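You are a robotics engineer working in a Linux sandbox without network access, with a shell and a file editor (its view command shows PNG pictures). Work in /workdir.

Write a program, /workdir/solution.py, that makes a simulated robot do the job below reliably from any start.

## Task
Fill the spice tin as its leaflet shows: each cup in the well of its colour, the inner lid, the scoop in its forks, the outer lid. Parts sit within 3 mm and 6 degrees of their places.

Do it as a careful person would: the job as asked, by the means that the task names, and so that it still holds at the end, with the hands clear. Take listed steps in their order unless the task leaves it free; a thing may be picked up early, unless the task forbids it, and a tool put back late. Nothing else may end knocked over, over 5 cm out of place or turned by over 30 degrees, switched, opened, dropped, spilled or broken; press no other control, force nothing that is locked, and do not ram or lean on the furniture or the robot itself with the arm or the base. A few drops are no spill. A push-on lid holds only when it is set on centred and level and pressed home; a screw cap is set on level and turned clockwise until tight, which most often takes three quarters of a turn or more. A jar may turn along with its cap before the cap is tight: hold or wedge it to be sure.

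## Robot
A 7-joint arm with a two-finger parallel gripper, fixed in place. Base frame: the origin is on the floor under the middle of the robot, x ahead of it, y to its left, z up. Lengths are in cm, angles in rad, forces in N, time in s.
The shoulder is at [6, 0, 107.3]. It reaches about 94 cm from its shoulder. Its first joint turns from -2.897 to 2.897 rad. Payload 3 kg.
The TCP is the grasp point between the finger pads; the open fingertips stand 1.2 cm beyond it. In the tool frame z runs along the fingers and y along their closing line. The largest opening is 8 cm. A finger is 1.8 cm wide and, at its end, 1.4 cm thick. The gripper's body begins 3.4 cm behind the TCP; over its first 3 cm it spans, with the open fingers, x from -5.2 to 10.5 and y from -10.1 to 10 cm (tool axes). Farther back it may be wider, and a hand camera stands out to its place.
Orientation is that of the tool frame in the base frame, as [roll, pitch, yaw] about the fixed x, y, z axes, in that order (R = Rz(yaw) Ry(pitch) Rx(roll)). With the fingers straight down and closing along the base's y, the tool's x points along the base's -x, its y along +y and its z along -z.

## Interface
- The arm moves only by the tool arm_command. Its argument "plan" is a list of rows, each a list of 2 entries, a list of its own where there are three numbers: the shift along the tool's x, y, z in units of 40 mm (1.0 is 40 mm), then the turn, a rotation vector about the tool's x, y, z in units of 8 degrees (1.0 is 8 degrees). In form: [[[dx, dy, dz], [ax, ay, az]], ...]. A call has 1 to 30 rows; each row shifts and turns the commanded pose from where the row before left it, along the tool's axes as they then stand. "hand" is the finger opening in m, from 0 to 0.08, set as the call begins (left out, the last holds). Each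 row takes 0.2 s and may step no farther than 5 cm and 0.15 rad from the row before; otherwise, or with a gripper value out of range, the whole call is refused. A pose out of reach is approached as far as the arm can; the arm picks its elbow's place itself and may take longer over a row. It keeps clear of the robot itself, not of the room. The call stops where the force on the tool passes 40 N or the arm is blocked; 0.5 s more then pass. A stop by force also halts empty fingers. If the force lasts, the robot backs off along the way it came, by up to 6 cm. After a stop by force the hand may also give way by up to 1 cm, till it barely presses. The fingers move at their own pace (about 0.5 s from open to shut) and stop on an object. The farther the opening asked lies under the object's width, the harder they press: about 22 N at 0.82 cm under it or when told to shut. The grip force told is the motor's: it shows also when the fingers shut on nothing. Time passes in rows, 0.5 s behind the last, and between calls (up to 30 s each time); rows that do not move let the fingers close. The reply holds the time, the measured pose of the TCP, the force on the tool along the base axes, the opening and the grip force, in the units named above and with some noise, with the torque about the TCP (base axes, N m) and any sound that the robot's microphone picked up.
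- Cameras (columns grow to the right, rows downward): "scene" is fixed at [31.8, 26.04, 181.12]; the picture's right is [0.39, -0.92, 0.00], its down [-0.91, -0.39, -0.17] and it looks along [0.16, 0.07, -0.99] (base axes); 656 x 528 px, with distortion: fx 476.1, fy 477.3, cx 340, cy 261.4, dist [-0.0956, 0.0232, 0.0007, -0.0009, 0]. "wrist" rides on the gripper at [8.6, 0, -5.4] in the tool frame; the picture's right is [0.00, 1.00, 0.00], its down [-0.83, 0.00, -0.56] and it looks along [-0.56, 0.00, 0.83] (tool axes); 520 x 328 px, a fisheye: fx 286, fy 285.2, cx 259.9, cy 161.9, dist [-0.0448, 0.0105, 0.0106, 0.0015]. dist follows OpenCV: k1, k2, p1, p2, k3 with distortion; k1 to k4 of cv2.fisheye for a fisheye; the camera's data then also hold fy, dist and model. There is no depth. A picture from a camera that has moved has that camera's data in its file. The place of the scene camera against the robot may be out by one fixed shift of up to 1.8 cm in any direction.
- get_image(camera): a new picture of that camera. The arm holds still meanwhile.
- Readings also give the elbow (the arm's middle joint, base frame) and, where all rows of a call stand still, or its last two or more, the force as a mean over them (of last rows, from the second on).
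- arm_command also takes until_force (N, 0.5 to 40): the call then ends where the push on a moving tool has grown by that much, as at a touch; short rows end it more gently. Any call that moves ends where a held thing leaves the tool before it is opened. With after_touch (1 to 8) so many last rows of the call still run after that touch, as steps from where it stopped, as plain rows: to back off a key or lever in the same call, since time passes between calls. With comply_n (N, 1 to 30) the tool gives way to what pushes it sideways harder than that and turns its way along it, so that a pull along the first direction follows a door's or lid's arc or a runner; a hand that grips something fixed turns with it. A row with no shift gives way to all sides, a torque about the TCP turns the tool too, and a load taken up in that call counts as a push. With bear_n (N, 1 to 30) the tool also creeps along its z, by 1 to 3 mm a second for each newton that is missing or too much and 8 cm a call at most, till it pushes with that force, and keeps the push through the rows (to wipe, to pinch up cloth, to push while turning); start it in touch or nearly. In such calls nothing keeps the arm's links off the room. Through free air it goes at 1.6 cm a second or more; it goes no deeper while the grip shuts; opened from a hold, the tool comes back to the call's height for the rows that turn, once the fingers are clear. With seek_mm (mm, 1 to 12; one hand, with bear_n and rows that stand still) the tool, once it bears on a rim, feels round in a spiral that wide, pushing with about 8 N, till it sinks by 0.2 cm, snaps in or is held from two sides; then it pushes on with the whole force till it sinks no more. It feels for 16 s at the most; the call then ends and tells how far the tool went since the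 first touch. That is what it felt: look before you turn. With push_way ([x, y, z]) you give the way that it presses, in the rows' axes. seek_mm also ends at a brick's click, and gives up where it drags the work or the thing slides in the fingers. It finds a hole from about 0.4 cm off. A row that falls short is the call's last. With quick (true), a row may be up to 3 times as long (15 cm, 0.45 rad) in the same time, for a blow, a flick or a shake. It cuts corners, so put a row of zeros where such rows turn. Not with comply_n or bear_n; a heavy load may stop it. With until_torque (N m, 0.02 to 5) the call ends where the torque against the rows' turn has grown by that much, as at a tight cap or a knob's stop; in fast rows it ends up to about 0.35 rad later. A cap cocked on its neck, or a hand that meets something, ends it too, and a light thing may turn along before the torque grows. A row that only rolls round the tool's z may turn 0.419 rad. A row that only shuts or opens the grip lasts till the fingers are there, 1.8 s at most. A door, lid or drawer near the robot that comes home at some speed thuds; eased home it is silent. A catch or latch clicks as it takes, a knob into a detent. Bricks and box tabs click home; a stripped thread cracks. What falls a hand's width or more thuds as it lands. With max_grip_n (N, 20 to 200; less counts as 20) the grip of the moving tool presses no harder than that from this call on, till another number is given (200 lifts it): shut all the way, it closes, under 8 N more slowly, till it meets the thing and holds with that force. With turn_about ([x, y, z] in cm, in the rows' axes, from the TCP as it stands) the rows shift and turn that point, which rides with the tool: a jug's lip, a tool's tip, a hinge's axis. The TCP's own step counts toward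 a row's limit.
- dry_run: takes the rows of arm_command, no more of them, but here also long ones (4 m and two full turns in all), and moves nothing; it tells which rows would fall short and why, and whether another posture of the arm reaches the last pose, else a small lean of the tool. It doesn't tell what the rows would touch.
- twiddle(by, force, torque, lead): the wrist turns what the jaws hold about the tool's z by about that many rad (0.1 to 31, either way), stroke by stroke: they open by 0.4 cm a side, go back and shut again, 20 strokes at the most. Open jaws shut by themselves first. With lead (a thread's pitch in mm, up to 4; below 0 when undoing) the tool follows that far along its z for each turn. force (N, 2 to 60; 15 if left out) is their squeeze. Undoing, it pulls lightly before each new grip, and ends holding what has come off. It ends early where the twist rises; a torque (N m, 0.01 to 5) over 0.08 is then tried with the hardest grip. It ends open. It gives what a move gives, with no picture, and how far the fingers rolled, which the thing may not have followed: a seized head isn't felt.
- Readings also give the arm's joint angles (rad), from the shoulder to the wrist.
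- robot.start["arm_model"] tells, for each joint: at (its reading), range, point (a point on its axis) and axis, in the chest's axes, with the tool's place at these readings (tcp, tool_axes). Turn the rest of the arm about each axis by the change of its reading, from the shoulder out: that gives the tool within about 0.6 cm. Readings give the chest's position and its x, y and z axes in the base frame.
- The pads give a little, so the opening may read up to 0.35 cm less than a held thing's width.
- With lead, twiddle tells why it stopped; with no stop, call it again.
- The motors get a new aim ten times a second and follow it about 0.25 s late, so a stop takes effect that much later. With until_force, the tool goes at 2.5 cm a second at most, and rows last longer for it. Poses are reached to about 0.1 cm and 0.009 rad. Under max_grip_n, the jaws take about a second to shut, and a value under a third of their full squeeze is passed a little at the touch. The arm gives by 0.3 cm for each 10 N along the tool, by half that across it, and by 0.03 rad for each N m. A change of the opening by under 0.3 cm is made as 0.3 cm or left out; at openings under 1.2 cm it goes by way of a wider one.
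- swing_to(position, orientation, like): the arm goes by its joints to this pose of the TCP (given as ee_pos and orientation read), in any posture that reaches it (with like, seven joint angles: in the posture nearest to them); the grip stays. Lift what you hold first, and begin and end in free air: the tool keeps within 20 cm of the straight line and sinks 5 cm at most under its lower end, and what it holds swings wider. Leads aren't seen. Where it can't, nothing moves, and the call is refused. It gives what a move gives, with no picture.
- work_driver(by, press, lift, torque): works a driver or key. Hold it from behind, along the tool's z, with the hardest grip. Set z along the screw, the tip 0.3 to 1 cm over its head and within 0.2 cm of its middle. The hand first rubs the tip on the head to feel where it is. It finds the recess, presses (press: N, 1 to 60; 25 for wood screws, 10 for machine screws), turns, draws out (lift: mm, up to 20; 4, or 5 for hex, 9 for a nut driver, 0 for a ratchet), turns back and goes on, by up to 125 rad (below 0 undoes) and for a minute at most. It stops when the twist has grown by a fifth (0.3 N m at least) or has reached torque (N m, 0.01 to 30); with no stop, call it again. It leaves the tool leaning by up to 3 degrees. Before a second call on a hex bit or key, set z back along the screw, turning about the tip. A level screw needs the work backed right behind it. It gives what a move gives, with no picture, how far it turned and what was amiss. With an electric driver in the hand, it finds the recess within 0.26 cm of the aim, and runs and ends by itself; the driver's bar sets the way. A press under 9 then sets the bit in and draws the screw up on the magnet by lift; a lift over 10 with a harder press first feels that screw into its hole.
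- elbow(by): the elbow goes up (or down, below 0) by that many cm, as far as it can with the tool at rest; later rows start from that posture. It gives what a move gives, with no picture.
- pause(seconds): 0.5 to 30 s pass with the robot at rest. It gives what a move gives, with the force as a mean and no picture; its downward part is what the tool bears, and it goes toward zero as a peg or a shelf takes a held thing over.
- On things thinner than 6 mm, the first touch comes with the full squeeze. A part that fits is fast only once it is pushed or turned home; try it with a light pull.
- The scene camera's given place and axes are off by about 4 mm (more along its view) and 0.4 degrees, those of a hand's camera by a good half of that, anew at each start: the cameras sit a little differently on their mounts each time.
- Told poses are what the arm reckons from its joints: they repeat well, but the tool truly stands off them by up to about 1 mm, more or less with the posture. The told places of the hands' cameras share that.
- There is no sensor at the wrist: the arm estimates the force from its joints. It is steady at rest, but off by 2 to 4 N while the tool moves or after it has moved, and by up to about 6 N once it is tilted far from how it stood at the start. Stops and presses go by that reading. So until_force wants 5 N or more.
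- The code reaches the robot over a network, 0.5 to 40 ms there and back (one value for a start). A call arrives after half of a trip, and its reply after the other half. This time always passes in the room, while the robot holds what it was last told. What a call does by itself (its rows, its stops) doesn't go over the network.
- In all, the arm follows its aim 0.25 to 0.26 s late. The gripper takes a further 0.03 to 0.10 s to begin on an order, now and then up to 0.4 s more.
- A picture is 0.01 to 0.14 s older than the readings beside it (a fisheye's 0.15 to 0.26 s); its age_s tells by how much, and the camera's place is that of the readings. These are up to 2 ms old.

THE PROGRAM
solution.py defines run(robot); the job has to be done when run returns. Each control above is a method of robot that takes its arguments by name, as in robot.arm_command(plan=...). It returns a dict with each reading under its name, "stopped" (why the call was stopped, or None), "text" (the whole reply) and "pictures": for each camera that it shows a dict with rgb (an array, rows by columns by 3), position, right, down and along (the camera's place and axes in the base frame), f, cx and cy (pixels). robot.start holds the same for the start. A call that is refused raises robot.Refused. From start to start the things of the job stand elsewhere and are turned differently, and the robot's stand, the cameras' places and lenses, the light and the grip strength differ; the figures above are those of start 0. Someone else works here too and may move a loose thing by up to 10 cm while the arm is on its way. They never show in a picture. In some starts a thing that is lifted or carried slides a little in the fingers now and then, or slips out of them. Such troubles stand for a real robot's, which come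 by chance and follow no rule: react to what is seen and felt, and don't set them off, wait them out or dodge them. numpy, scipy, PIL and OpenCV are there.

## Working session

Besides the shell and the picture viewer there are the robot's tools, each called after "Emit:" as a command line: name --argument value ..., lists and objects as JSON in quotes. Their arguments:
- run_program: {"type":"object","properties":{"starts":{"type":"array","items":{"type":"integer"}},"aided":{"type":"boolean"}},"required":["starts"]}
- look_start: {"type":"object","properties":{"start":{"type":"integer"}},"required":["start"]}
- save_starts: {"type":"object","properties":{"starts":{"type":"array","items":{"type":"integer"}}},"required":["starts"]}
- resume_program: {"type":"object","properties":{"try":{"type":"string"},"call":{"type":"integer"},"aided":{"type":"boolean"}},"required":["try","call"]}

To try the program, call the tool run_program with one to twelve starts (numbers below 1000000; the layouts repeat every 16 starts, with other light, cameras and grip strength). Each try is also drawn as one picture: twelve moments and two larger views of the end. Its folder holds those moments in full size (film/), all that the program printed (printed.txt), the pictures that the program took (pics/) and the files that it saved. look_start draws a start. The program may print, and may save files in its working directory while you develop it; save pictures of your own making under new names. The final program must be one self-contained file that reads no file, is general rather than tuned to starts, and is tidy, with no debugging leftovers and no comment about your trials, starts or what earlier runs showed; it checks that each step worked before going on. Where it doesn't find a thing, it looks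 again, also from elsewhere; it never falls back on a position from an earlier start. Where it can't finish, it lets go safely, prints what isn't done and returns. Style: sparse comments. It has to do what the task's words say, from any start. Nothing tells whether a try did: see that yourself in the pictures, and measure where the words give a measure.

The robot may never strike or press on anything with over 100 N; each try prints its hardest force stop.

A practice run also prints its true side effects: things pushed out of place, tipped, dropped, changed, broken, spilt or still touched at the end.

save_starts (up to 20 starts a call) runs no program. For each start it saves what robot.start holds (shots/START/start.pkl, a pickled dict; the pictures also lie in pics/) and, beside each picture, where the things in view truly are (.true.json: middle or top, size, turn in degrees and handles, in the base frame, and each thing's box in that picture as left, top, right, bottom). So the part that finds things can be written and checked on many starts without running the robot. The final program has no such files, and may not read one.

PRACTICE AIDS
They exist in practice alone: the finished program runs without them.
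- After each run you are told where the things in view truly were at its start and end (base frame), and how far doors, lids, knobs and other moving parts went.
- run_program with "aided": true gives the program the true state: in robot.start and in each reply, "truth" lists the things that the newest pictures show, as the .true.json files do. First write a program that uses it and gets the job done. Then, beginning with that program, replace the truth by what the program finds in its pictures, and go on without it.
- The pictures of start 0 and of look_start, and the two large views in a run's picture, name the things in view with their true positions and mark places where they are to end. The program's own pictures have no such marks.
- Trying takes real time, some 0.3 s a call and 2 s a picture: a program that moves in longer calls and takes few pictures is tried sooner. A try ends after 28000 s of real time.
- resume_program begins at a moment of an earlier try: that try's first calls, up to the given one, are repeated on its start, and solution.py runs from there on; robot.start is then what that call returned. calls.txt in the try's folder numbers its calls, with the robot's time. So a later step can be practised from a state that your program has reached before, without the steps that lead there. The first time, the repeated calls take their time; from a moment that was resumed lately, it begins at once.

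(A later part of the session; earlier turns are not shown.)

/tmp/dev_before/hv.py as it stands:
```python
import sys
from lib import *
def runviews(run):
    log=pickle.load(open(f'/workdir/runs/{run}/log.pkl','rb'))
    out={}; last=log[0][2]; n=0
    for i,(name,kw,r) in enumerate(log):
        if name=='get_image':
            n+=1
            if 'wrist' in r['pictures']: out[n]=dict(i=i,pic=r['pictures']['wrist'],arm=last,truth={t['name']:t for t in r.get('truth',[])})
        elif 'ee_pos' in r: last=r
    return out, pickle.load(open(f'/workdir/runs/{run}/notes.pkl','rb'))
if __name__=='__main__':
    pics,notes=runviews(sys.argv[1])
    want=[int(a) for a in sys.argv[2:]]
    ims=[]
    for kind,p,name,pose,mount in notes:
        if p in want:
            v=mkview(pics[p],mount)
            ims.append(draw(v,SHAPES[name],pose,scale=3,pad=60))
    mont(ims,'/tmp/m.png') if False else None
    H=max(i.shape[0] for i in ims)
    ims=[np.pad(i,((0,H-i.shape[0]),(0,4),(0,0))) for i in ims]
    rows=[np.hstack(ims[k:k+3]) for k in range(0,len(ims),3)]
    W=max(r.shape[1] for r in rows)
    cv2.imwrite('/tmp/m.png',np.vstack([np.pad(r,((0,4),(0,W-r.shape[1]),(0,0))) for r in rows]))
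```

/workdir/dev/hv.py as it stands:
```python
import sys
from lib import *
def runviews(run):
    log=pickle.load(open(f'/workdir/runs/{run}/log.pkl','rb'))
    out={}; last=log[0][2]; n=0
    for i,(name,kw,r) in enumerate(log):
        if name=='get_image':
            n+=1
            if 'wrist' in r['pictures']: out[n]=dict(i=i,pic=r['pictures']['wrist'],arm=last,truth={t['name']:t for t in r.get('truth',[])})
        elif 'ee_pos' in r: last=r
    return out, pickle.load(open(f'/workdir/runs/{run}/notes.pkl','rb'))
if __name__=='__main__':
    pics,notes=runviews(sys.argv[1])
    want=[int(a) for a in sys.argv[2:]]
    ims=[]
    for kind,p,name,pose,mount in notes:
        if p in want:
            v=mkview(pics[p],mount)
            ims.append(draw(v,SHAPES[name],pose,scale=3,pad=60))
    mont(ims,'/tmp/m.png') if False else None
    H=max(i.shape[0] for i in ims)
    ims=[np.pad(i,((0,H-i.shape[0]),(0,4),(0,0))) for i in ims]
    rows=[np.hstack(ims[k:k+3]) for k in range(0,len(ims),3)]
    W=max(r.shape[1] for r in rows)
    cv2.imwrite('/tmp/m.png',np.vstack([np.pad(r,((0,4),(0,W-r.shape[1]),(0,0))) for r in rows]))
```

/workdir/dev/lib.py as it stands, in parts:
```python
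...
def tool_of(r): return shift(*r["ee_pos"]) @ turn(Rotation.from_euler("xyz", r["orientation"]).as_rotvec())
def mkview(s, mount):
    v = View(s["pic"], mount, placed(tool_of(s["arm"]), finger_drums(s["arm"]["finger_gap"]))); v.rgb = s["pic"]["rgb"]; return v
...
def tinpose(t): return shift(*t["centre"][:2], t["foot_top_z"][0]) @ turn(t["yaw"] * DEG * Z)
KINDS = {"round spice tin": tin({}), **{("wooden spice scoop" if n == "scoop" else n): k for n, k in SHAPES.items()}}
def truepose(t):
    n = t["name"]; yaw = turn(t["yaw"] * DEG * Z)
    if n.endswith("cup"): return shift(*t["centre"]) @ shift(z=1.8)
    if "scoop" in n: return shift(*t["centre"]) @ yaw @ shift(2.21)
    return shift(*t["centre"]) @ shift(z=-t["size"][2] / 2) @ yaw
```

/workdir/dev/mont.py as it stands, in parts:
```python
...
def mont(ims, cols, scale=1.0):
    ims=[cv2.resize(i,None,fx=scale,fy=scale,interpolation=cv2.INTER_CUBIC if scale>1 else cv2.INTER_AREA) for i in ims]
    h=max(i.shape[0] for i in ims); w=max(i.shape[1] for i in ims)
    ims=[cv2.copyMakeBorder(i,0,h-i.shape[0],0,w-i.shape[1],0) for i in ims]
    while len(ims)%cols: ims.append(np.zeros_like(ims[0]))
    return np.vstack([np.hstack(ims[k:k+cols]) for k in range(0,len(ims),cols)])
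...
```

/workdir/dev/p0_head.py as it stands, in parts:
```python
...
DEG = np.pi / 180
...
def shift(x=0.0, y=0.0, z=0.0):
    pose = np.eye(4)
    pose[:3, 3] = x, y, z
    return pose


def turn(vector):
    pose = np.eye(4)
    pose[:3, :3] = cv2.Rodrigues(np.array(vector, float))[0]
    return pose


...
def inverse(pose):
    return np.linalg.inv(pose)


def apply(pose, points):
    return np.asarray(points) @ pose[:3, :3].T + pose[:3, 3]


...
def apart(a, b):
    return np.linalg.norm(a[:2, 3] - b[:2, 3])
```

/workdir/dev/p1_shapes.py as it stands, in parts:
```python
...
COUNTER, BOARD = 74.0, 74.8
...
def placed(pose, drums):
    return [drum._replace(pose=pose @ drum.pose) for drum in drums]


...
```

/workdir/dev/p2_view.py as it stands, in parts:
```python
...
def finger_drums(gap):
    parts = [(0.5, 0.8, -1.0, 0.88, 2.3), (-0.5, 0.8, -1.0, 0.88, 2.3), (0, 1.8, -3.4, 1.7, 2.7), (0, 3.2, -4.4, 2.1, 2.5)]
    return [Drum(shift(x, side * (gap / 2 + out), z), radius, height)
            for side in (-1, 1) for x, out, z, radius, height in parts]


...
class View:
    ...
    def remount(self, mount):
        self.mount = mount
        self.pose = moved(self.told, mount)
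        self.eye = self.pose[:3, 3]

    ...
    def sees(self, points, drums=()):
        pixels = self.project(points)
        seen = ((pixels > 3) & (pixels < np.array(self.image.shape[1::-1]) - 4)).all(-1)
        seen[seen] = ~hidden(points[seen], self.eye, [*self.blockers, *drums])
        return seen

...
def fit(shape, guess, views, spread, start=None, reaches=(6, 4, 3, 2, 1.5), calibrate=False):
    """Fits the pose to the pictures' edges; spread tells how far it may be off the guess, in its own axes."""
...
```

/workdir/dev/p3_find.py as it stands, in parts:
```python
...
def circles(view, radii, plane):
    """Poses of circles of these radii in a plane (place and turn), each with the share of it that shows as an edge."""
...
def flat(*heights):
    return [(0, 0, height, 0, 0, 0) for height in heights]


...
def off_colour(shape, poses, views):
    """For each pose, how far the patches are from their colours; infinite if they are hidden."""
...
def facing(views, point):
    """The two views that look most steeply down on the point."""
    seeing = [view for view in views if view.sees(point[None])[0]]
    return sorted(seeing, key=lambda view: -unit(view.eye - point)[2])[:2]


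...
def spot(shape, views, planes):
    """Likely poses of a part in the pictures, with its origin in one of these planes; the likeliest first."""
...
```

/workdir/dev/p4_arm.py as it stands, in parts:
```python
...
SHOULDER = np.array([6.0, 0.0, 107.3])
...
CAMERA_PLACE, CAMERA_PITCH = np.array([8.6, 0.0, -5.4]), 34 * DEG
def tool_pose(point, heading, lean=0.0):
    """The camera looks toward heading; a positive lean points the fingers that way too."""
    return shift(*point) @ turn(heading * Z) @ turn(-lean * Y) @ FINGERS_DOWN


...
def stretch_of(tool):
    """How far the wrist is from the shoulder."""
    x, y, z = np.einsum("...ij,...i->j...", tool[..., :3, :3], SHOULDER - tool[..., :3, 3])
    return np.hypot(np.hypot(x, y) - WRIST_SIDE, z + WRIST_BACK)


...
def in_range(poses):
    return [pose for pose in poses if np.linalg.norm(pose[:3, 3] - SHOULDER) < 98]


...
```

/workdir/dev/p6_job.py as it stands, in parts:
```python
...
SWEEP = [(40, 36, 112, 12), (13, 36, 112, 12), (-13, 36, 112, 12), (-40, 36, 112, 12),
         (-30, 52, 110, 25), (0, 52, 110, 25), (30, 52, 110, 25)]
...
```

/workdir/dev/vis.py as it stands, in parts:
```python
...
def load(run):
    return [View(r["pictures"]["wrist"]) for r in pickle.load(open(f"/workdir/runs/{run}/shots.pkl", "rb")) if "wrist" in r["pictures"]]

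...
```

Emit:
run_program --starts '[103,104,105,106,107,108,109,110,111,123,125,126]' --aided true

```text
start 103: the program ran to its end; ended at 63 s after 22 calls; force stops 0; side effects: none; picture: runs/042_start103/film.png
truly, at the start (base frame, cm): round spice tin middle [49.9, 47.0, 76.4], turned -45.0 degrees; turmeric cup middle [51.0, 18.2, 76.6], turned -148.0 degrees; chilli cup middle [12.0, 57.5, 76.3], turned 179.0 degrees; cardamom cup middle [63.6, 41.2, 76.2], turned 63.0 degrees; salt cup middle [25.6, 42.3, 76.3], turned -70.0 degrees; cumin cup middle [59.3, 25.0, 76.6], turned 20.0 degrees; mustard seed cup middle [26.6, 52.9, 76.6], turned 35.0 degrees; rose petal cup middle [54.4, 31.7, 76.3], turned 177.0 degrees; inner lid middle [36.6, 70.3, 76.0], turned 50.0 degrees; wooden spice scoop middle [27.3, 61.5, 75.9], turned -49.0 degrees; outer lid middle [76.4, 29.6, 77.7], turned -34.0 degrees; spice board middle [67.5, 25.1, 74.4], turned -45.0 degrees
truly, at the end (base frame, cm): round spice tin middle [49.9, 47.0, 76.4], turned -45.0 degrees; turmeric cup middle [51.0, 18.2, 76.6], turned -148.0 degrees; chilli cup middle [12.0, 57.5, 76.3], turned 179.0 degrees; cardamom cup middle [63.6, 41.2, 76.2], turned 63.0 degrees; salt cup middle [25.6, 42.3, 76.3], turned -70.0 degrees; cumin cup middle [59.3, 25.0, 76.6], turned 20.0 degrees; mustard seed cup middle [26.6, 52.9, 76.6], turned 35.0 degrees; rose petal cup middle [54.4, 31.7, 76.3], turned 177.0 degrees; inner lid middle [36.6, 70.3, 76.0], turned 50.0 degrees; wooden spice scoop middle [27.3, 61.5, 75.9], turned -49.0 degrees; outer lid middle [76.4, 29.6, 77.7], turned -34.0 degrees; spice tin leaflet middle [72.5, 67.1, 87.3], turned -44.0 degrees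; spice board middle [67.5, 25.1, 74.4], turned -45.0 degrees; spice board middle [30.2, 64.3, 74.7], turned -49.0 degrees
cpu 22.2 pics 10 calls 23

start 104: the program ran to its end; ended at 64 s after 21 calls; force stops 0; side effects: none; picture: runs/042_start104/film.png
truly, at the start (base frame, cm): round spice tin middle [47.5, 29.8, 76.4], turned 103.0 degrees; turmeric cup middle [53.7, 9.5, 76.6], turned 78.0 degrees; chilli cup middle [18.1, 53.9, 76.6], turned -40.0 degrees; cardamom cup middle [68.4, -5.1, 76.6], turned -139.0 degrees; salt cup middle [11.6, 48.7, 76.4], turned -72.0 degrees; cumin cup middle [62.2, 5.7, 76.6], turned -45.0 degrees; mustard seed cup middle [27.0, 38.5, 76.6], turned -134.0 degrees; rose petal cup middle [67.4, 10.8, 76.6], turned -45.0 degrees; inner lid middle [37.1, 61.3, 76.0], turned -59.0 degrees; wooden spice scoop middle [28.9, 50.2, 75.9], turned -47.0 degrees; outer lid middle [80.4, 18.5, 77.7], turned -50.0 degrees; spice board middle [71.1, 14.5, 74.4], turned -45.0 degrees
truly, at the end (base frame, cm): round spice tin middle [47.5, 29.8, 76.4], turned 103.0 degrees; turmeric cup middle [53.7, 9.5, 76.6], turned 78.0 degrees; chilli cup middle [18.1, 53.9, 76.6], turned -40.0 degrees; cardamom cup middle [68.4, -5.1, 76.6], turned -139.0 degrees; salt cup middle [11.6, 48.7, 76.4], turned -72.0 degrees; cumin cup middle [62.2, 5.7, 76.6], turned -45.0 degrees; mustard seed cup middle [27.0, 38.5, 76.6], turned -134.0 degrees; rose petal cup middle [67.4, 10.8, 76.6], turned -45.0 degrees; inner lid middle [37.1, 61.3, 76.0], turned -59.0 degrees; wooden spice scoop middle [28.9, 50.2, 75.9], turned -47.0 degrees; outer lid middle [80.4, 18.5, 77.7], turned -50.0 degrees; spice board middle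 [71.1, 14.5, 74.4], turned -45.0 degrees; spice board middle [31.7, 53.1, 74.7], turned -47.0 degrees; spice tin leaflet middle [71.6, 60.8, 87.3], turned -50.0 degrees
cpu 25.1 pics 10 calls 22

start 105: the program ran to its end; ended at 63 s after 21 calls; force stops 0; side effects: none; picture: runs/042_start105/film.png
truly, at the start (base frame, cm): round spice tin middle [52.0, 31.4, 76.4], turned -136.0 degrees; turmeric cup middle [65.8, 20.9, 76.6], turned 163.0 degrees; chilli cup middle [24.1, 44.7, 76.3], turned 21.0 degrees; cardamom cup middle [77.1, 5.4, 76.6], turned 148.0 degrees; salt cup middle [24.7, 57.0, 76.6], turned 35.0 degrees; cumin cup middle [72.9, 35.8, 76.3], turned -47.0 degrees; mustard seed cup middle [30.2, 37.2, 76.2], turned 3.0 degrees; rose petal cup middle [68.2, 12.2, 76.6], turned -126.0 degrees; inner lid middle [42.7, 62.4, 76.0], turned -48.0 degrees; wooden spice scoop middle [34.3, 54.5, 75.9], turned -48.0 degrees; outer lid middle [88.0, 23.4, 77.6], turned 123.0 degrees; spice board middle [37.1, 57.4, 74.7], turned -48.0 degrees; tiffin lid middle [16.4, 65.6, 75.4], turned 135.0 degrees
truly, at the end (base frame, cm): round spice tin middle [52.0, 31.4, 76.4], turned -136.0 degrees; turmeric cup middle [65.8, 20.9, 76.6], turned 163.0 degrees; chilli cup middle [24.1, 44.7, 76.3], turned 21.0 degrees; cardamom cup middle [77.1, 5.4, 76.6], turned 148.0 degrees; salt cup middle [24.7, 57.0, 76.6], turned 35.0 degrees; cumin cup middle [72.9, 35.8, 76.3], turned -47.0 degrees; mustard seed cup middle [30.2, 37.2, 76.2], turned 3.0 degrees; rose petal cup middle [68.2, 12.2, 76.6], turned -126.0 degrees; inner lid middle [42.7, 62.4, 76.0], turned -48.0 degrees; wooden spice scoop middle [34.3, 54.5,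 75.9], turned -48.0 degrees; outer lid middle [88.0, 23.4, 77.6], turned 123.0 degrees; spice board middle [74.6, 18.0, 74.4], turned -45.0 degrees; spice board middle [37.1, 57.4, 74.7], turned -48.0 degrees; spice tin leaflet middle [75.4, 64.8, 87.3], turned -44.0 degrees
cpu 25.7 pics 10 calls 22

start 106: the program ran to its end; ended at 62 s after 21 calls; force stops 0; side effects: none; picture: runs/042_start106/film.png
truly, at the start (base frame, cm): round spice tin middle [48.4, 45.5, 76.4], turned -41.0 degrees; turmeric cup middle [59.7, 37.0, 76.3], turned -127.0 degrees; chilli cup middle [14.6, 52.3, 76.3], turned -74.0 degrees; cardamom cup middle [70.2, 23.5, 76.6], turned -32.0 degrees; salt cup middle [22.0, 49.0, 76.6], turned 55.0 degrees; cumin cup middle [47.5, 19.0, 76.3], turned -96.0 degrees; mustard seed cup middle [32.4, 49.1, 76.2], turned -159.0 degrees; rose petal cup middle [54.7, 31.7, 76.3], turned 31.0 degrees; inner lid middle [33.2, 70.0, 76.0], turned -45.0 degrees; wooden spice scoop middle [25.3, 61.7, 75.9], turned -45.0 degrees; outer lid middle [81.4, 31.6, 77.6], turned 46.0 degrees; red tiffin tin middle [-1.6, 76.4, 76.3], turned -45.0 degrees; tiffin lid middle [9.3, 72.7, 75.4], turned 135.0 degrees
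truly, at the end (base frame, cm): round spice tin middle [48.4, 45.5, 76.4], turned -41.0 degrees; turmeric cup middle [59.7, 37.0, 76.3], turned -127.0 degrees; chilli cup middle [14.6, 52.3, 76.3], turned -74.0 degrees; cardamom cup middle [70.2, 23.5, 76.6], turned -32.0 degrees; salt cup middle [22.0, 49.0, 76.6], turned 55.0 degrees; cumin cup middle [47.5, 19.0, 76.3], turned -96.0 degrees; mustard seed cup middle [32.4, 49.1, 76.2], turned -159.0 degrees; rose petal cup middle [54.7, 31.7, 76.3], turned 31.0 degrees; inner lid middle [33.2, 70.0, 76.0], turned -45.0 degrees; wooden spice scoop middle [25.3, 61.7, 75.9], turned -45.0 degrees; outer lid middle [81.4, 31.6, 77.6], turned 46.0 degrees; spice board middle [67.5, 25.1, 74.4], turned -45.0 degrees; spice tin leaflet middle [68.1, 71.6, 87.3], turned -53.0 degrees; spice board middle [27.9, 64.7, 74.7], turned -45.0 degrees
cpu 24.5 pics 10 calls 22

start 107: the program ran to its end; ended at 61 s after 21 calls; force stops 0; side effects: none; picture: runs/042_start107/film.png
truly, at the start (base frame, cm): round spice tin middle [42.4, 35.7, 76.4], turned -57.0 degrees; turmeric cup middle [38.3, 13.9, 76.2], turned -131.0 degrees; chilli cup middle [14.4, 48.5, 76.6], turned 123.0 degrees; cardamom cup middle [59.8, 2.8, 76.6], turned 12.0 degrees; salt cup middle [7.7, 53.8, 76.6], turned 107.0 degrees; cumin cup middle [47.7, 15.1, 76.6], turned 28.0 degrees; mustard seed cup middle [18.2, 36.9, 76.5], turned 15.0 degrees; rose petal cup middle [56.8, 14.4, 76.6], turned -45.0 degrees; inner lid middle [26.4, 66.7, 76.0], turned -53.0 degrees; wooden spice scoop middle [21.8, 53.3, 75.9], turned -48.0 degrees; outer lid middle [65.7, 23.3, 77.7], turned -45.0 degrees; tiffin lid middle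 [2.3, 65.6, 75.4], turned 135.0 degrees; red tiffin tin middle [-8.7, 69.4, 76.3], turned -45.0 degrees; spice board middle [24.5, 56.2, 74.7], turned -48.0 degrees; blue napkin middle [11.5, 81.5, 76.6], its own corners [[10.3, 82.6, 74.0], [19.0, 86.4, 74.5], [10.8, 88.6, 74.1], [3.7, 80.9, 74.7]], 14% lying open
truly, at the end (base frame, cm): round spice tin middle [42.4, 35.7, 76.4], turned -57.0 degrees; turmeric cup middle [38.3, 13.9, 76.2], turned -131.0 degrees; chilli cup middle [14.4, 48.5, 76.6], turned 123.0 degrees; cardamom cup middle [59.8, 2.8, 76.6], turned 12.0 degrees; salt cup middle [7.7, 53.8, 76.6], turned 107.0 degrees; cumin cup middle [47.7, 15.1, 76.6], turned 28.0 degrees; mustard seed cup middle [18.2, 36.9, 76.5], turned 15.0 degrees; rose petal cup middle [56.8, 14.4, 76.6], turned -45.0 degrees; inner lid middle [26.4, 66.7, 76.0], turned -53.0 degrees; wooden spice scoop middle [21.8, 53.3, 75.9], turned -48.0 degrees; outer lid middle [65.7, 23.3, 77.7], turned -45.0 degrees; spice board middle [60.5, 18.0, 74.4], turned -45.0 degrees; spice board middle [24.5, 56.2, 74.7], turned -48.0 degrees; spice tin leaflet middle [66.2, 62.2, 87.3], turned -46.0 degrees
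cpu 24.2 pics 10 calls 22

start 108: the program ran to its end; ended at 63 s after 21 calls; force stops 0; side effects: none; picture: runs/042_start108/film.png
truly, at the start (base frame, cm): round spice tin middle [67.9, 42.4, 76.4], turned -163.0 degrees; turmeric cup middle [66.4, 17.0, 76.6], turned -48.0 degrees; chilli cup middle [32.0, 59.4, 76.6], turned 30.0 degrees; cardamom cup middle [78.8, -1.6, 76.6], turned -82.0 degrees; salt cup middle [38.0, 35.4, 76.2], turned -136.0 degrees; cumin cup middle [71.9, 12.6, 76.6], turned -4.0 degrees; mustard seed cup middle [33.7, 48.6, 76.6], turned -10.0 degrees; rose petal cup middle [82.7, 9.6, 76.6], turned -67.0 degrees; inner lid middle [48.9, 67.0, 76.0], turned -45.0 degrees; wooden spice scoop middle [39.4, 54.6, 75.9], turned -45.0 degrees; outer lid middle [88.0, 23.3, 77.7], turned -45.0 degrees
truly, at the end (base frame, cm): round spice tin middle [67.9, 42.4, 76.4], turned -163.0 degrees; turmeric cup middle [66.4, 17.0, 76.6], turned -48.0 degrees; chilli cup middle [32.0, 59.4, 76.6], turned 30.0 degrees; cardamom cup middle [78.8, -1.6, 76.6], turned -82.0 degrees; salt cup middle [38.0, 35.4, 76.2], turned -136.0 degrees; cumin cup middle [71.9, 12.6, 76.6], turned -4.0 degrees; mustard seed cup middle [33.7, 48.6, 76.6], turned -10.0 degrees; rose petal cup middle [82.7, 9.6, 76.6], turned -67.0 degrees; inner lid middle [48.9, 67.0, 76.0], turned -45.0 degrees; wooden spice scoop middle [39.4, 54.6, 75.9], turned -45.0 degrees; outer lid middle [88.0, 23.3, 77.7], turned -45.0 degrees; spice tin leaflet middle [88.1, 60.4, 87.3], turned -45.0 degrees; spice board middle [82.8, 18.1, 74.4], turned -45.0 degrees; spice board middle [42.1, 57.6, 74.7], turned -45.0 degrees
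cpu 25.2 pics 10 calls 22

start 109: the program ran to its end; ended at 64 s after 21 calls; force stops 0; side effects: none; picture: runs/042_start109/film.png
truly, at the start (base frame, cm): round spice tin middle [52.1, 31.3, 76.4], turned 130.0 degrees; turmeric cup middle [73.1, 12.3, 76.6], turned -178.0 degrees; chilli cup middle [31.9, 46.7, 76.6], turned -109.0 degrees; cardamom cup middle [74.7, 1.5, 76.6], turned -41.0 degrees; salt cup middle [17.5, 48.8, 76.2], turned -21.0 degrees; cumin cup middle [68.8, 6.6, 76.6], turned -41.0 degrees; mustard seed cup middle [56.6, 53.2, 76.4], turned -41.0 degrees; rose petal cup middle [84.0, 12.6, 76.6], turned 54.0 degrees; inner lid middle [44.9, 63.6, 76.0], turned 50.0 degrees; wooden spice scoop middle [35.9, 51.1, 75.9], turned -45.0 degrees; outer lid middle [78.6, 27.8, 77.7], turned 136.0 degrees; tiffin lid middle [19.9, 62.1, 75.4], turned 135.0 degrees; red tiffin tin middle [9.0, 65.8, 76.3], turned -45.0 degrees; spice board middle [38.5, 54.1, 74.7], turned -45.0 degrees
truly, at the end (base frame, cm): round spice tin middle [52.1, 31.3, 76.4], turned 130.0 degrees; turmeric cup middle [73.1, 12.3, 76.6], turned -178.0 degrees; chilli cup middle [31.9, 46.7, 76.6], turned -109.0 degrees; cardamom cup middle [74.7, 1.5, 76.6], turned -41.0 degrees; salt cup middle [17.5, 48.8, 76.2], turned -21.0 degrees; cumin cup middle [68.8, 6.6, 76.6], turned -41.0 degrees; mustard seed cup middle [56.6, 53.2, 76.4], turned -41.0 degrees; rose petal cup middle [84.0, 12.6, 76.6], turned 54.0 degrees; inner lid middle [44.9, 63.6, 76.0], turned 50.0 degrees; wooden spice scoop middle [35.9, 51.1, 75.9], turned -45.0 degrees; outer lid middle [78.6, 27.8, 77.7], turned 136.0 degrees; spice board middle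 [77.0, 16.1, 74.4], turned -41.0 degrees; spice board middle [38.5, 54.1, 74.7], turned -45.0 degrees; spice tin leaflet middle [85.7, 59.0, 87.3], turned -44.0 degrees
cpu 26.6 pics 10 calls 22

start 110: the program ran to its end; ended at 64 s after 21 calls; force stops 0; side effects: none; picture: runs/042_start110/film.png
truly, at the start (base frame, cm): round spice tin middle [52.1, 41.8, 76.4], turned -137.0 degrees; turmeric cup middle [52.3, 19.1, 76.6], turned 14.0 degrees; chilli cup middle [22.9, 49.9, 76.6], turned -44.0 degrees; cardamom cup middle [63.9, 4.1, 76.3], turned -168.0 degrees; salt cup middle [16.5, 58.3, 76.6], turned 146.0 degrees; cumin cup middle [62.1, 23.8, 76.6], turned -118.0 degrees; mustard seed cup middle [25.5, 41.5, 76.6], turned 103.0 degrees; rose petal cup middle [58.7, 11.8, 76.6], turned -40.0 degrees; inner lid middle [36.8, 64.3, 76.0], turned -44.0 degrees; wooden spice scoop middle [29.0, 55.9, 75.9], turned -44.0 degrees; outer lid middle [76.5, 28.0, 77.7], turned -47.0 degrees; spice board middle [71.1, 22.9, 74.4], turned -47.0 degrees
truly, at the end (base frame, cm): round spice tin middle [52.1, 41.8, 76.4], turned -137.0 degrees; turmeric cup middle [52.3, 19.1, 76.6], turned 14.0 degrees; chilli cup middle [22.9, 49.9, 76.6], turned -44.0 degrees; cardamom cup middle [63.9, 4.1, 76.3], turned -168.0 degrees; salt cup middle [16.5, 58.3, 76.6], turned 146.0 degrees; cumin cup middle [62.1, 23.8, 76.6], turned -118.0 degrees; mustard seed cup middle [25.5, 41.5, 76.6], turned 103.0 degrees; rose petal cup middle [58.7, 11.8, 76.6], turned -40.0 degrees; inner lid middle [36.8, 64.3, 76.0], turned -44.0 degrees; wooden spice scoop middle [29.0, 55.9, 75.9], turned -44.0 degrees; outer lid middle [76.5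, 28.0, 77.7], turned -47.0 degrees; spice board middle [71.1, 22.9, 74.4], turned -47.0 degrees; spice tin leaflet middle [69.5, 67.3, 87.3], turned -45.0 degrees; spice board middle [31.6, 58.9, 74.7], turned -44.0 degrees
cpu 26.6 pics 10 calls 22

start 111: the program ran to its end; ended at 63 s after 21 calls; force stops 0; side effects: none; picture: runs/042_start111/film.png
truly, at the start (base frame, cm): round spice tin middle [50.6, 20.4, 76.4], turned 11.0 degrees; turmeric cup middle [52.1, -4.0, 76.6], turned -112.0 degrees; chilli cup middle [40.4, 44.4, 76.6], turned 104.0 degrees; cardamom cup middle [33.7, -1.2, 76.6], turned 74.0 degrees; salt cup middle [32.8, 55.4, 76.3], turned -31.0 degrees; cumin cup middle [31.8, -11.3, 76.2], turned 106.0 degrees; mustard seed cup middle [33.1, 37.2, 76.3], turned -68.0 degrees; rose petal cup middle [44.7, -15.7, 76.6], turned -113.0 degrees; inner lid middle [58.9, 45.6, 76.0], turned -90.0 degrees; wooden spice scoop middle [47.4, 45.3, 75.9], turned -90.0 degrees; outer lid middle [65.9, -13.6, 77.7], turned -1.0 degrees; spice board middle [50.5, -10.0, 74.4], turned -90.0 degrees
truly, at the end (base frame, cm): round spice tin middle [50.6, 20.4, 76.4], turned 11.0 degrees; turmeric cup middle [52.1, -4.0, 76.6], turned -112.0 degrees; chilli cup middle [40.4, 44.4, 76.6], turned 104.0 degrees; cardamom cup middle [33.7, -1.2, 76.6], turned 74.0 degrees; salt cup middle [32.8, 55.4, 76.3], turned -31.0 degrees; cumin cup middle [31.8, -11.3, 76.2], turned 106.0 degrees; mustard seed cup middle [33.1, 37.2, 76.3], turned -68.0 degrees; rose petal cup middle [44.7, -15.7, 76.6], turned -113.0 degrees; inner lid middle [58.9, 45.6, 76.0], turned -90.0 degrees; wooden spice scoop middle [47.4,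 45.3, 75.9], turned -90.0 degrees; outer lid middle [65.9, -13.6, 77.7], turned -1.0 degrees; spice board middle [51.4, 45.6, 74.7], turned -90.0 degrees; spice board middle [50.5, -10.0, 74.4], turned -90.0 degrees; spice tin leaflet middle [86.0, 21.5, 87.3], turned -85.0 degrees
cpu 24.9 pics 10 calls 22

start 123: the program ran to its end; ended at 58 s after 21 calls; force stops 0; side effects: none; picture: runs/042_start123/film.png
truly, at the start (base frame, cm): round spice tin middle [42.4, 35.7, 76.4], turned -57.0 degrees; turmeric cup middle [38.3, 13.9, 76.2], turned -131.0 degrees; chilli cup middle [14.4, 48.5, 76.6], turned 123.0 degrees; cardamom cup middle [59.8, 2.8, 76.6], turned 12.0 degrees; salt cup middle [7.7, 53.8, 76.6], turned 107.0 degrees; cumin cup middle [47.7, 15.1, 76.6], turned 28.0 degrees; mustard seed cup middle [18.2, 36.9, 76.5], turned 15.0 degrees; rose petal cup middle [56.8, 14.4, 76.6], turned -45.0 degrees; inner lid middle [26.4, 66.7, 76.0], turned -53.0 degrees; wooden spice scoop middle [21.8, 53.3, 75.9], turned -48.0 degrees; outer lid middle [65.7, 23.3, 77.7], turned -45.0 degrees; spice board middle [24.5, 56.2, 74.7], turned -48.0 degrees; spice tin leaflet middle [66.2, 62.2, 87.3], turned -46.0 degrees
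truly, at the end (base frame, cm): round spice tin middle [42.4, 35.7, 76.4], turned -57.0 degrees; turmeric cup middle [38.3, 13.9, 76.2], turned -131.0 degrees; chilli cup middle [14.4, 48.5, 76.6], turned 123.0 degrees; cardamom cup middle [59.8, 2.8, 76.6], turned 12.0 degrees; salt cup middle [7.7, 53.8, 76.6], turned 107.0 degrees; cumin cup middle [47.7, 15.1, 76.6], turned 28.0 degrees; mustard seed cup middle [18.2, 36.9, 76.5], turned 15.0 degrees; rose petal cup middle [56.8, 14.4, 76.6], turned -45.0 degrees; inner lid middle [26.4, 66.7, 76.0], turned -53.0 degrees; wooden spice scoop middle [21.8, 53.3, 75.9], turned -48.0 degrees; outer lid middle [65.7, 23.3, 77.7], turned -45.0 degrees; spice board middle [60.5, 18.0, 74.4], turned -45.0 degrees; spice board middle [24.5, 56.2, 74.7], turned -48.0 degrees; spice tin leaflet middle [66.2, 62.2, 87.3], turned -46.0 degrees
cpu 21.8 pics 10 calls 22

start 125: the program ran to its end; ended at 63 s after 21 calls; force stops 0; side effects: none; picture: runs/042_start125/film.png
truly, at the start (base frame, cm): round spice tin middle [52.1, 31.3, 76.4], turned 130.0 degrees; turmeric cup middle [73.1, 12.3, 76.6], turned -178.0 degrees; chilli cup middle [31.9, 46.7, 76.6], turned -109.0 degrees; cardamom cup middle [74.7, 1.5, 76.6], turned -41.0 degrees; salt cup middle [17.5, 48.8, 76.2], turned -21.0 degrees; cumin cup middle [68.8, 6.6, 76.6], turned -41.0 degrees; mustard seed cup middle [56.6, 53.2, 76.4], turned -41.0 degrees; rose petal cup middle [84.0, 12.6, 76.6], turned 54.0 degrees; inner lid middle [44.9, 63.6, 76.0], turned 50.0 degrees; wooden spice scoop middle [35.9, 51.1, 75.9], turned -45.0 degrees; outer lid middle [78.6, 27.8, 77.7], turned 136.0 degrees
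truly, at the end (base frame, cm): round spice tin middle [52.1, 31.3, 76.4], turned 130.0 degrees; turmeric cup middle [73.1, 12.3, 76.6], turned -178.0 degrees; chilli cup middle [31.9, 46.7, 76.6], turned -109.0 degrees; cardamom cup middle [74.7, 1.5, 76.6], turned -41.0 degrees; salt cup middle [17.5, 48.8, 76.2], turned -21.0 degrees; cumin cup middle [68.8, 6.6, 76.6], turned -41.0 degrees; mustard seed cup middle [56.6, 53.2, 76.4], turned -41.0 degrees; rose petal cup middle [84.0, 12.6, 76.6], turned 54.0 degrees; inner lid middle [44.9, 63.6, 76.0], turned 50.0 degrees; wooden spice scoop middle [35.9, 51.1, 75.9], turned -45.0 degrees; outer lid middle [78.6, 27.8, 77.7], turned 136.0 degrees; spice board middle [77.0, 16.1, 74.4], turned -41.0 degrees; spice board middle [38.5, 54.1, 74.7], turned -45.0 degrees; spice tin leaflet middle [85.7, 59.0, 87.3], turned -44.0 degrees
cpu 23.7 pics 10 calls 22

start 126: the program ran to its end; ended at 63 s after 21 calls; force stops 0; side effects: none; picture: runs/042_start126/film.png
truly, at the start (base frame, cm): round spice tin middle [52.1, 41.8, 76.4], turned -137.0 degrees; turmeric cup middle [52.3, 19.1, 76.6], turned 14.0 degrees; chilli cup middle [22.9, 49.9, 76.6], turned -44.0 degrees; cardamom cup middle [63.9, 4.1, 76.3], turned -168.0 degrees; salt cup middle [16.5, 58.3, 76.6], turned 146.0 degrees; cumin cup middle [62.1, 23.8, 76.6], turned -118.0 degrees; mustard seed cup middle [25.5, 41.5, 76.6], turned 103.0 degrees; rose petal cup middle [58.7, 11.8, 76.6], turned -40.0 degrees; inner lid middle [36.8, 64.3, 76.0], turned -44.0 degrees; wooden spice scoop middle [29.0, 55.9, 75.9], turned -44.0 degrees; outer lid middle [76.5, 28.0, 77.7], turned -47.0 degrees; spice board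 middle [71.1, 22.9, 74.4], turned -47.0 degrees
truly, at the end (base frame, cm): round spice tin middle [52.1, 41.8, 76.4], turned -137.0 degrees; turmeric cup middle [52.3, 19.1, 76.6], turned 14.0 degrees; chilli cup middle [22.9, 49.9, 76.6], turned -44.0 degrees; cardamom cup middle [63.9, 4.1, 76.3], turned -168.0 degrees; salt cup middle [16.5, 58.3, 76.6], turned 146.0 degrees; cumin cup middle [62.1, 23.8, 76.6], turned -118.0 degrees; mustard seed cup middle [25.5, 41.5, 76.6], turned 103.0 degrees; rose petal cup middle [58.7, 11.8, 76.6], turned -40.0 degrees; inner lid middle [36.8, 64.3, 76.0], turned -44.0 degrees; wooden spice scoop middle [29.0, 55.9, 75.9], turned -44.0 degrees; outer lid middle [76.5, 28.0, 77.7], turned -47.0 degrees; spice board middle [71.1, 22.9, 74.4], turned -47.0 degrees; spice tin leaflet middle [69.5, 67.3, 87.3], turned -45.0 degrees; spice board middle [31.6, 58.9, 74.7], turned -44.0 degrees
cpu 23.9 pics 10 calls 22
```

```bash
cd /workdir/dev; python t70.py > /dev/null; cat > t71.py <<'E'
import os; os.environ['OMP_NUM_THREADS']='1'; os.environ['OPENBLAS_NUM_THREADS']='1'
from hv import *
from multiprocessing import Pool
def ev(f):
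    c=pickle.load(open(f,'rb')); T=c['T']; sc=c['scene']; out=[]
    aimed=sc['position']+sc['along']*(BOARD-sc['position'][2])/sc['along'][2]
    views=[mkview(s,np.zeros(6)) for s in c['shots'][:7]]
    for name,sh in KINDS.items():
        poses=in_range(spot(sh,views,flat(sh.level)))
        for k,p in enumerate(poses[:5]):
            near=facing(views,apply(p,sh.rise*Z))
            if not near: continue
            each=[fit(sh,p,[v],[1e-3]*6,reaches=(1.5,)).score for v in near]
            out.append(dict(run=c['run'],name=name,rank=k,xy=p[:2,3],d=apart(p,truepose(T[name])),each=each,score=fit(sh,p,near,[1e-3]*6,reaches=(1.5,)).score,miss=off_colour(sh,[p],near)[0],
                misses=[off_colour(sh,[p],[v])[0] for v in near],tin=apart(p,tinpose(T['round spice tin'])),aim=np.linalg.norm(p[:2,3]-aimed[:2]),z=p[2,3]-sh.level,nv=sum(v.sees(apply(p,sh.rise*Z)[None])[0] for v in views),
                leaf=np.linalg.norm(p[:2,3]-T['spice tin leaflet']['centre'][:2])))
    return out
if __name__=='__main__':
    with Pool(2) as p: R=sum(p.map(ev,sorted(glob.glob('sv/*.pkl'))),[])
    pickle.dump(R,open('t71.pkl','wb'))
E
time python t71.py; cat > t72.py <<'E'
import pickle,numpy as np
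np.set_printoptions(precision=2,suppress=True,linewidth=200)
R=pickle.load(open('t71.pkl','rb'))
for name in dict.fromkeys(r['name'] for r in R):
    T=[r for r in R if r['name']==name and r['d']<3.5]; F=[r for r in R if r['name']==name and r['d']>=3.5 and r['tin']>8.5]
    q=lambda L,f: np.percentile([f(r) for r in L],[0,10,50,90,100]) if L else None
    m=lambda r:r['score']-0.7*r['miss']
    print(name[:9],'true',len(T),'merit',q(T,m),'minview',q(T,lambda r:min(r['each'])),'nv',min(r['nv'] for r in T))
    print('     false',len(F),'merit',q(F,m),'minview',q(F,lambda r:min(r['each'])),'1view',sum(r['nv']==1 for r in F),'far',sum(r['aim']>60 for r in F),'leaf',sum(r['leaf']<25 for r in F))
E
python t72.py
```

```text
round spi true 32 merit [0.34 0.42 0.48 0.54 0.55] minview [0.36 0.46 0.55 0.61 0.65] nv 4
     false 0 merit None minview None 1view 0 far 0 leaf 0
turmeric  true 32 merit [0.36 0.43 0.5  0.59 0.65] minview [0.36 0.45 0.53 0.58 0.59] nv 3
     false 0 merit None minview None 1view 0 far 0 leaf 0
chilli cu true 32 merit [0.36 0.41 0.51 0.59 0.63] minview [0.39 0.41 0.49 0.58 0.62] nv 3
     false 0 merit None minview None 1view 0 far 0 leaf 0
cardamom  true 32 merit [0.33 0.41 0.48 0.54 0.61] minview [0.37 0.42 0.49 0.56 0.64] nv 1
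     false 0 merit None minview None 1view 0 far 0 leaf 0
salt cup true 32 merit [0.4  0.46 0.53 0.59 0.64] minview [0.34 0.42 0.48 0.59 0.63] nv 3
     false 35 merit [0.19 0.2  0.23 0.32 0.37] minview [0.18 0.22 0.31 0.37 0.39] 1view 10 far 10 leaf 7
cumin cup true 32 merit [0.36 0.42 0.47 0.56 0.64] minview [0.4  0.43 0.49 0.54 0.62] nv 1
     false 5 merit [0.22 0.22 0.27 0.3  0.3 ] minview [0.44 0.45 0.47 0.5  0.51] 1view 0 far 0 leaf 0
mustard s true 32 merit [0.39 0.41 0.48 0.6  0.62] minview [0.39 0.41 0.49 0.58 0.65] nv 2
     false 5 merit [0.22 0.23 0.24 0.33 0.34] minview [0.41 0.43 0.47 0.51 0.53] 1view 0 far 0 leaf 0
rose peta true 32 merit [0.36 0.42 0.51 0.59 0.68] minview [0.29 0.46 0.51 0.6  0.65] nv 2
     false 1 merit [0.35 0.35 0.35 0.35 0.35] minview [0.46 0.46 0.46 0.46 0.46] 1view 0 far 0 leaf 0
inner lid true 30 merit [0.22 0.33 0.38 0.43 0.49] minview [0.33 0.4  0.48 0.54 0.58] nv 2
     false 2 merit [0.2 0.2 0.2 0.2 0.2] minview [0.21 0.21 0.22 0.22 0.22] 1view 2 far 0 leaf 0
wooden sp true 32 merit [0.31 0.35 0.41 0.47 0.5 ] minview [0.28 0.4  0.47 0.52 0.56] nv 3
     false 117 merit [0.15 0.21 0.25 0.29 0.37] minview [0.1  0.23 0.29 0.36 0.5 ] 1view 22 far 9 leaf 10
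outer lid true 32 merit [0.23 0.48 0.61 0.67 0.71] minview [0.25 0.42 0.63 0.71 0.76] nv 2
     false 0 merit None minview None 1view 0 far 0 leaf 0
real	5m44.753s
user	10m19.796s
sys	0m51.719s
```

```bash
cd /workdir/dev; cat > t73.py <<'E'
from hv import *
R=pickle.load(open('t71.pkl','rb')); ims=[]
for f in sorted(glob.glob('sv/*.pkl')):
    run=f[3:-4]
    for name in ('inner lid','outer lid','wooden spice scoop'):
        r=[x for x in R if x['run']==run and x['name']==name]; t=[x for x in r if x['d']<3.5]
        if name=='wooden spice scoop':
            if t[0]['rank']>0: print(run,'scoop rank',t[0]['rank'],[(x['xy'].round(),x['nv'],round(x['score'],2),round(x['miss'],2)) for x in r[:3]])
            continue
        if t and t[0]['score']-0.7*t[0]['miss']>0.3: continue
        c=pickle.load(open(f,'rb')); sh=KINDS[name]; p=truepose(c['T'][name])
        for mount in (np.zeros(6),c['mount']):
            views=[mkview(s,mount) for s in c['shots'][:7]]; near=facing(views,apply(p,sh.rise*Z))
            q,s=fit(sh,p,near,sh.spread)
            print(run,name,len(t),f"score {s:.2f} miss {off_colour(sh,[q],near)[0]:.2f}",[round(float(off_colour(sh,[q],[v])[0]),2) for v in near],'circles',[[(round(float(a),2),round(float(apart(b,p)),1)) for a,b in circles(v,sh.radii,flat(sh.level+sh.rise)[0]) if apart(b,p)<4] for v in views],'spot',[round(float(apart(x,p)),1) for x in spot(sh,views,flat(sh.level))])
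        ims+=[v.rgb[...,::-1] for v in near]
cv2.imwrite('/tmp/m.png',mont(ims,4))
E
python t73.py
```

```text
033_start32 inner lid 1 score 0.39 miss 0.17 [0.18, 0.15] circles [[], [(0.39, 1.2)], [(0.37, 2.5)], [], [], [(0.83, 1.6)], [(0.88, 1.1)]] spot [0.5]
033_start32 inner lid 1 score 0.52 miss 0.14 [0.12, 0.15] circles [[], [(0.33, 1.2)], [(0.37, 2.2)], [], [], [(0.83, 1.1)], [(0.88, 0.8)]] spot [0.2]Traceback (most recent call last):
  File "/workdir/dev/t73.py", line 15, in <module>
    print(run,name,len(t),f"score {s:.2f} miss {off_colour(sh,[q],near)[0]:.2f}",[round(float(off_colour(sh,[q],[v])[0]),2) for v in near],'circles',[[(round(float(a),2),round(float(apart(b,p)),1)) for a,b in circles(v,sh.radii,flat(sh.level+sh.rise)[0]) if apart(b,p)<4] for v in views],'spot',[round(float(apart(x,p)),1) for x in spot(sh,views,flat(sh.level))])
                                                ~~~~~~~~~~^^^^^^^^^^^^^
  File "/workdir/dev/p3_find.py", line 86, in off_colour
    return np.ma.median(np.ma.median(np.ma.concatenate(misses, 2), 2), 1).filled(np.inf)
                                     ~~~~~~~~~~~~~~~~~^^^^^^^^^^^
    d = np.concatenate([getdata(a) for a in arrays], axis)
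ValueError: need at least one array to concatenate
```

View /tmp/m.png

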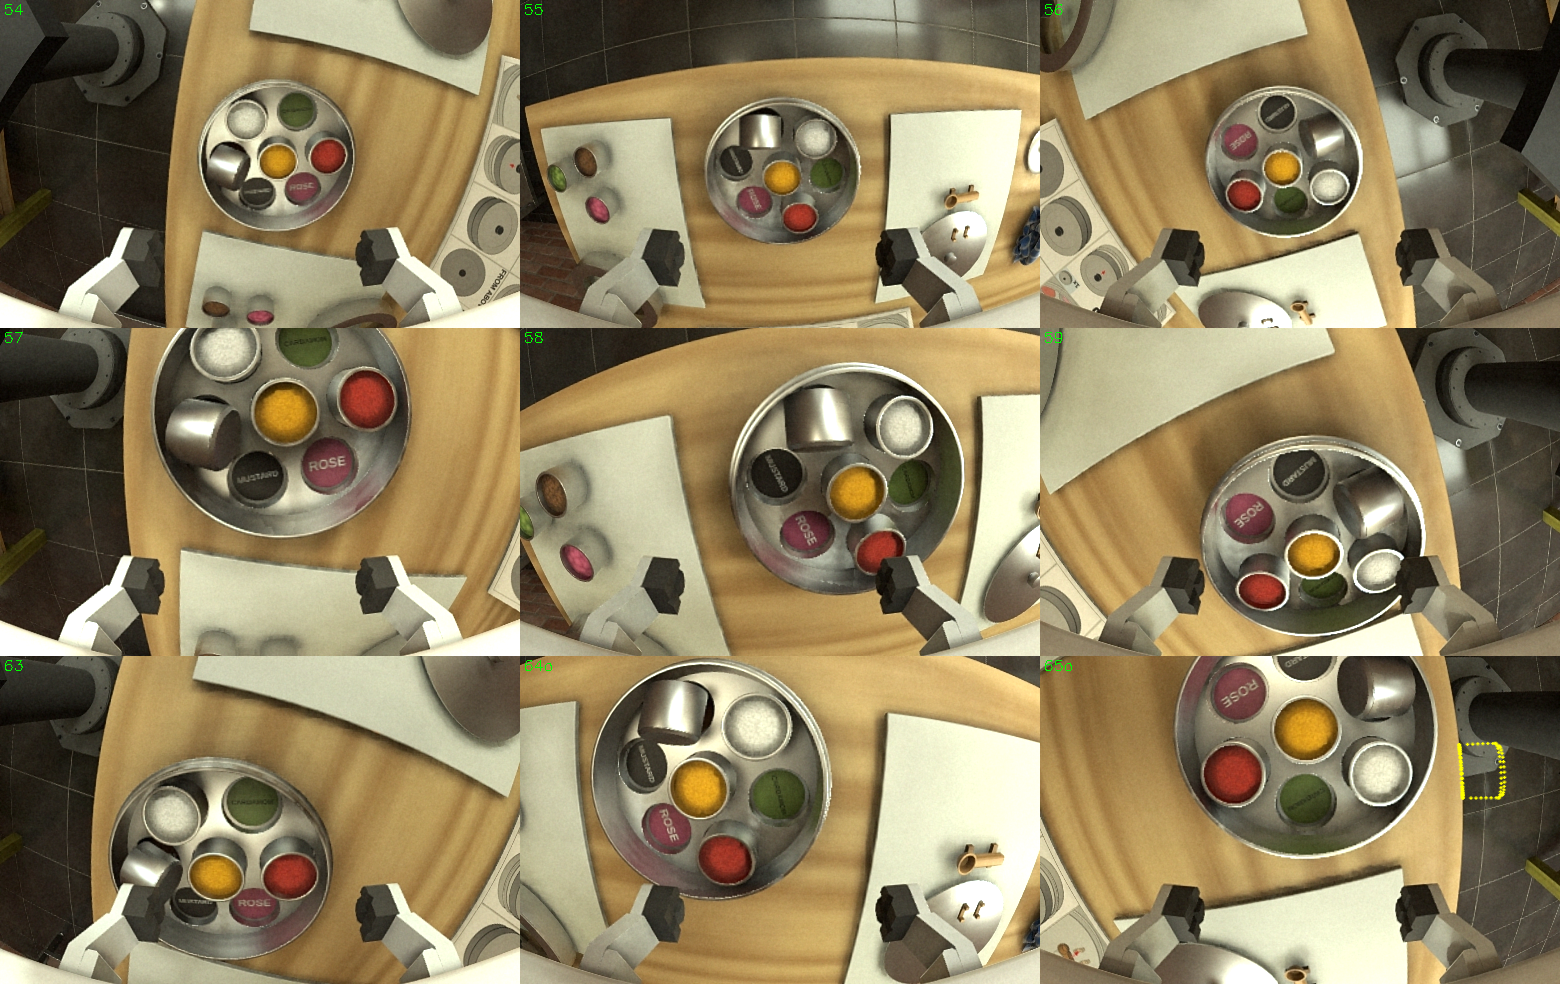

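```bash
cd /workdir/dev; cat > t74.py <<'E'
from hv import *
c=pickle.load(open('sv/041_start70.pkl','rb')); s=c['shots'][0]; v0=mkview(s,np.zeros(6)); cam=inverse(tool_of(s['arm']))@v0.told
def cover(sweep):
    B,Rr=np.meshgrid(np.arange(-66,67,2)*DEG,np.arange(94,22,-4)); P=np.dstack([6+Rr*np.cos(B),Rr*np.sin(B),np.full(B.shape,76.5)]); n=0
    for way,radius,height,pitch in sweep:
        heading=way*DEG; eye=apply(shift(*SHOULDER[:2])@turn(heading*Z),[radius,0,height]); tool=tool_pose(eye,heading,pitch*DEG-CAMERA_PITCH)@shift(*-CAMERA_PLACE)
        v=mkview(s,np.zeros(6)); v.told=tool@cam; v.remount(np.zeros(6)); v.blockers=placed(tool,finger_drums(8)); n=n+v.sees(P)
        if way<=0 and way>-20: print('  tool',tool[:3,3],'stretch',stretch_of(tool).round())
    for r,row in zip(Rr[:,0],n): print(r,''.join(str(x) if x else '.' for x in row))
cover(SWEEP)
cover([(w,36,112,12) for w in (42,14,-14,-42)]+[(w,52,112,38) for w in (-42,-14,14,42)])
E
python t74.py
```

```text
  tool [ 46.88  -9.44 103.77] stretch 46.0
  tool [ 65.65   0.   103.32] stretch 57.0
94 .11111121....11122223222....22233533222....22232222111....12111111.
90 .111111211...111222232221..1222345432221..122232222111...112111111.
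86 .111112211...111222332221..1222345432221..122233222111...112211111.
82 .1111122211.1111222333222112222455442222112223332221111.1122211111.
78 1111112222211112222333332222234455554322222333333222111122222111111
74 1111133332221112224555333222334477744332223335554222111222333311111
70 1111223333333223344454444433445667765443334444554333222333333211111
66 2211223333333344344454444555556667666545554444544433433333333221122
62 2222223333333445444454444555666667666665554444544444443333333222122
58 2332223333334455444554445557766677766677555444554445544333333222332
54 3333333333344455555555555666677777777766665555555555544433333333333
50 2222224444444444444556666666666555556666666666544444444444444222222
46 2222333333333333334444444444444444444444444444444333333333333332222
42 2222223333333333333344444444444444444444444444433333333333333222222
38 2222222223333333333333444444444444444444444443333333333333222222222
34 2222222222223333333333333444444444444444443333333333333222222222222
30 1112222222222222333333333333334444444333333333333332222222222222111
26 1111111111122222222222223333332222222333333222222222222211111111111
  tool [ 46.7  -10.15 103.77] stretch 46.0
  tool [ 65.15 -14.75 107.21] stretch 55.0
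94 1111112122222222222232333333333232323333333332322222222222212111111
90 1111112222222222222233333333333332333333333333322222222222222111111
86 1111112222222222222233333333333332333333333333322222222222222111111
82 1111122232222222222333433333334333334333333343322222222222322111111
78 1111122233322222222333444333444334334443334443332222222233322211111
74 1111233333332222234554444434444456544444344444554322222333333321111
70 1111233444443333334545555545555456555555455554454333333444433321111
66 2112233444444443344545556666655656565566666555454433444444443322112
62 2122233444444443444545556666656656566566666555454443444444443322212
58 3322233333333355444544455444665556555664445544454445533333333322233
54 2222222222223333333333333344444444444444433333333333333222222222222
50 2222223333333333333344444444444444444444444444333333333333332222222
46 2222233333333333333444444444444444444444444444443333333333333322222
42 2222222333333333333334444444444444444444444444333333333333332222222
38 2222222223333333333333344444444444444444444433333333333333222222222
34 2222222222223333333333333344444444444444433333333333333222222222222
30 1112222222222222233333333333333444443333333333333322222222222222111
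26 1111111111222222222222223333322222222233333222222222222221111111111
```

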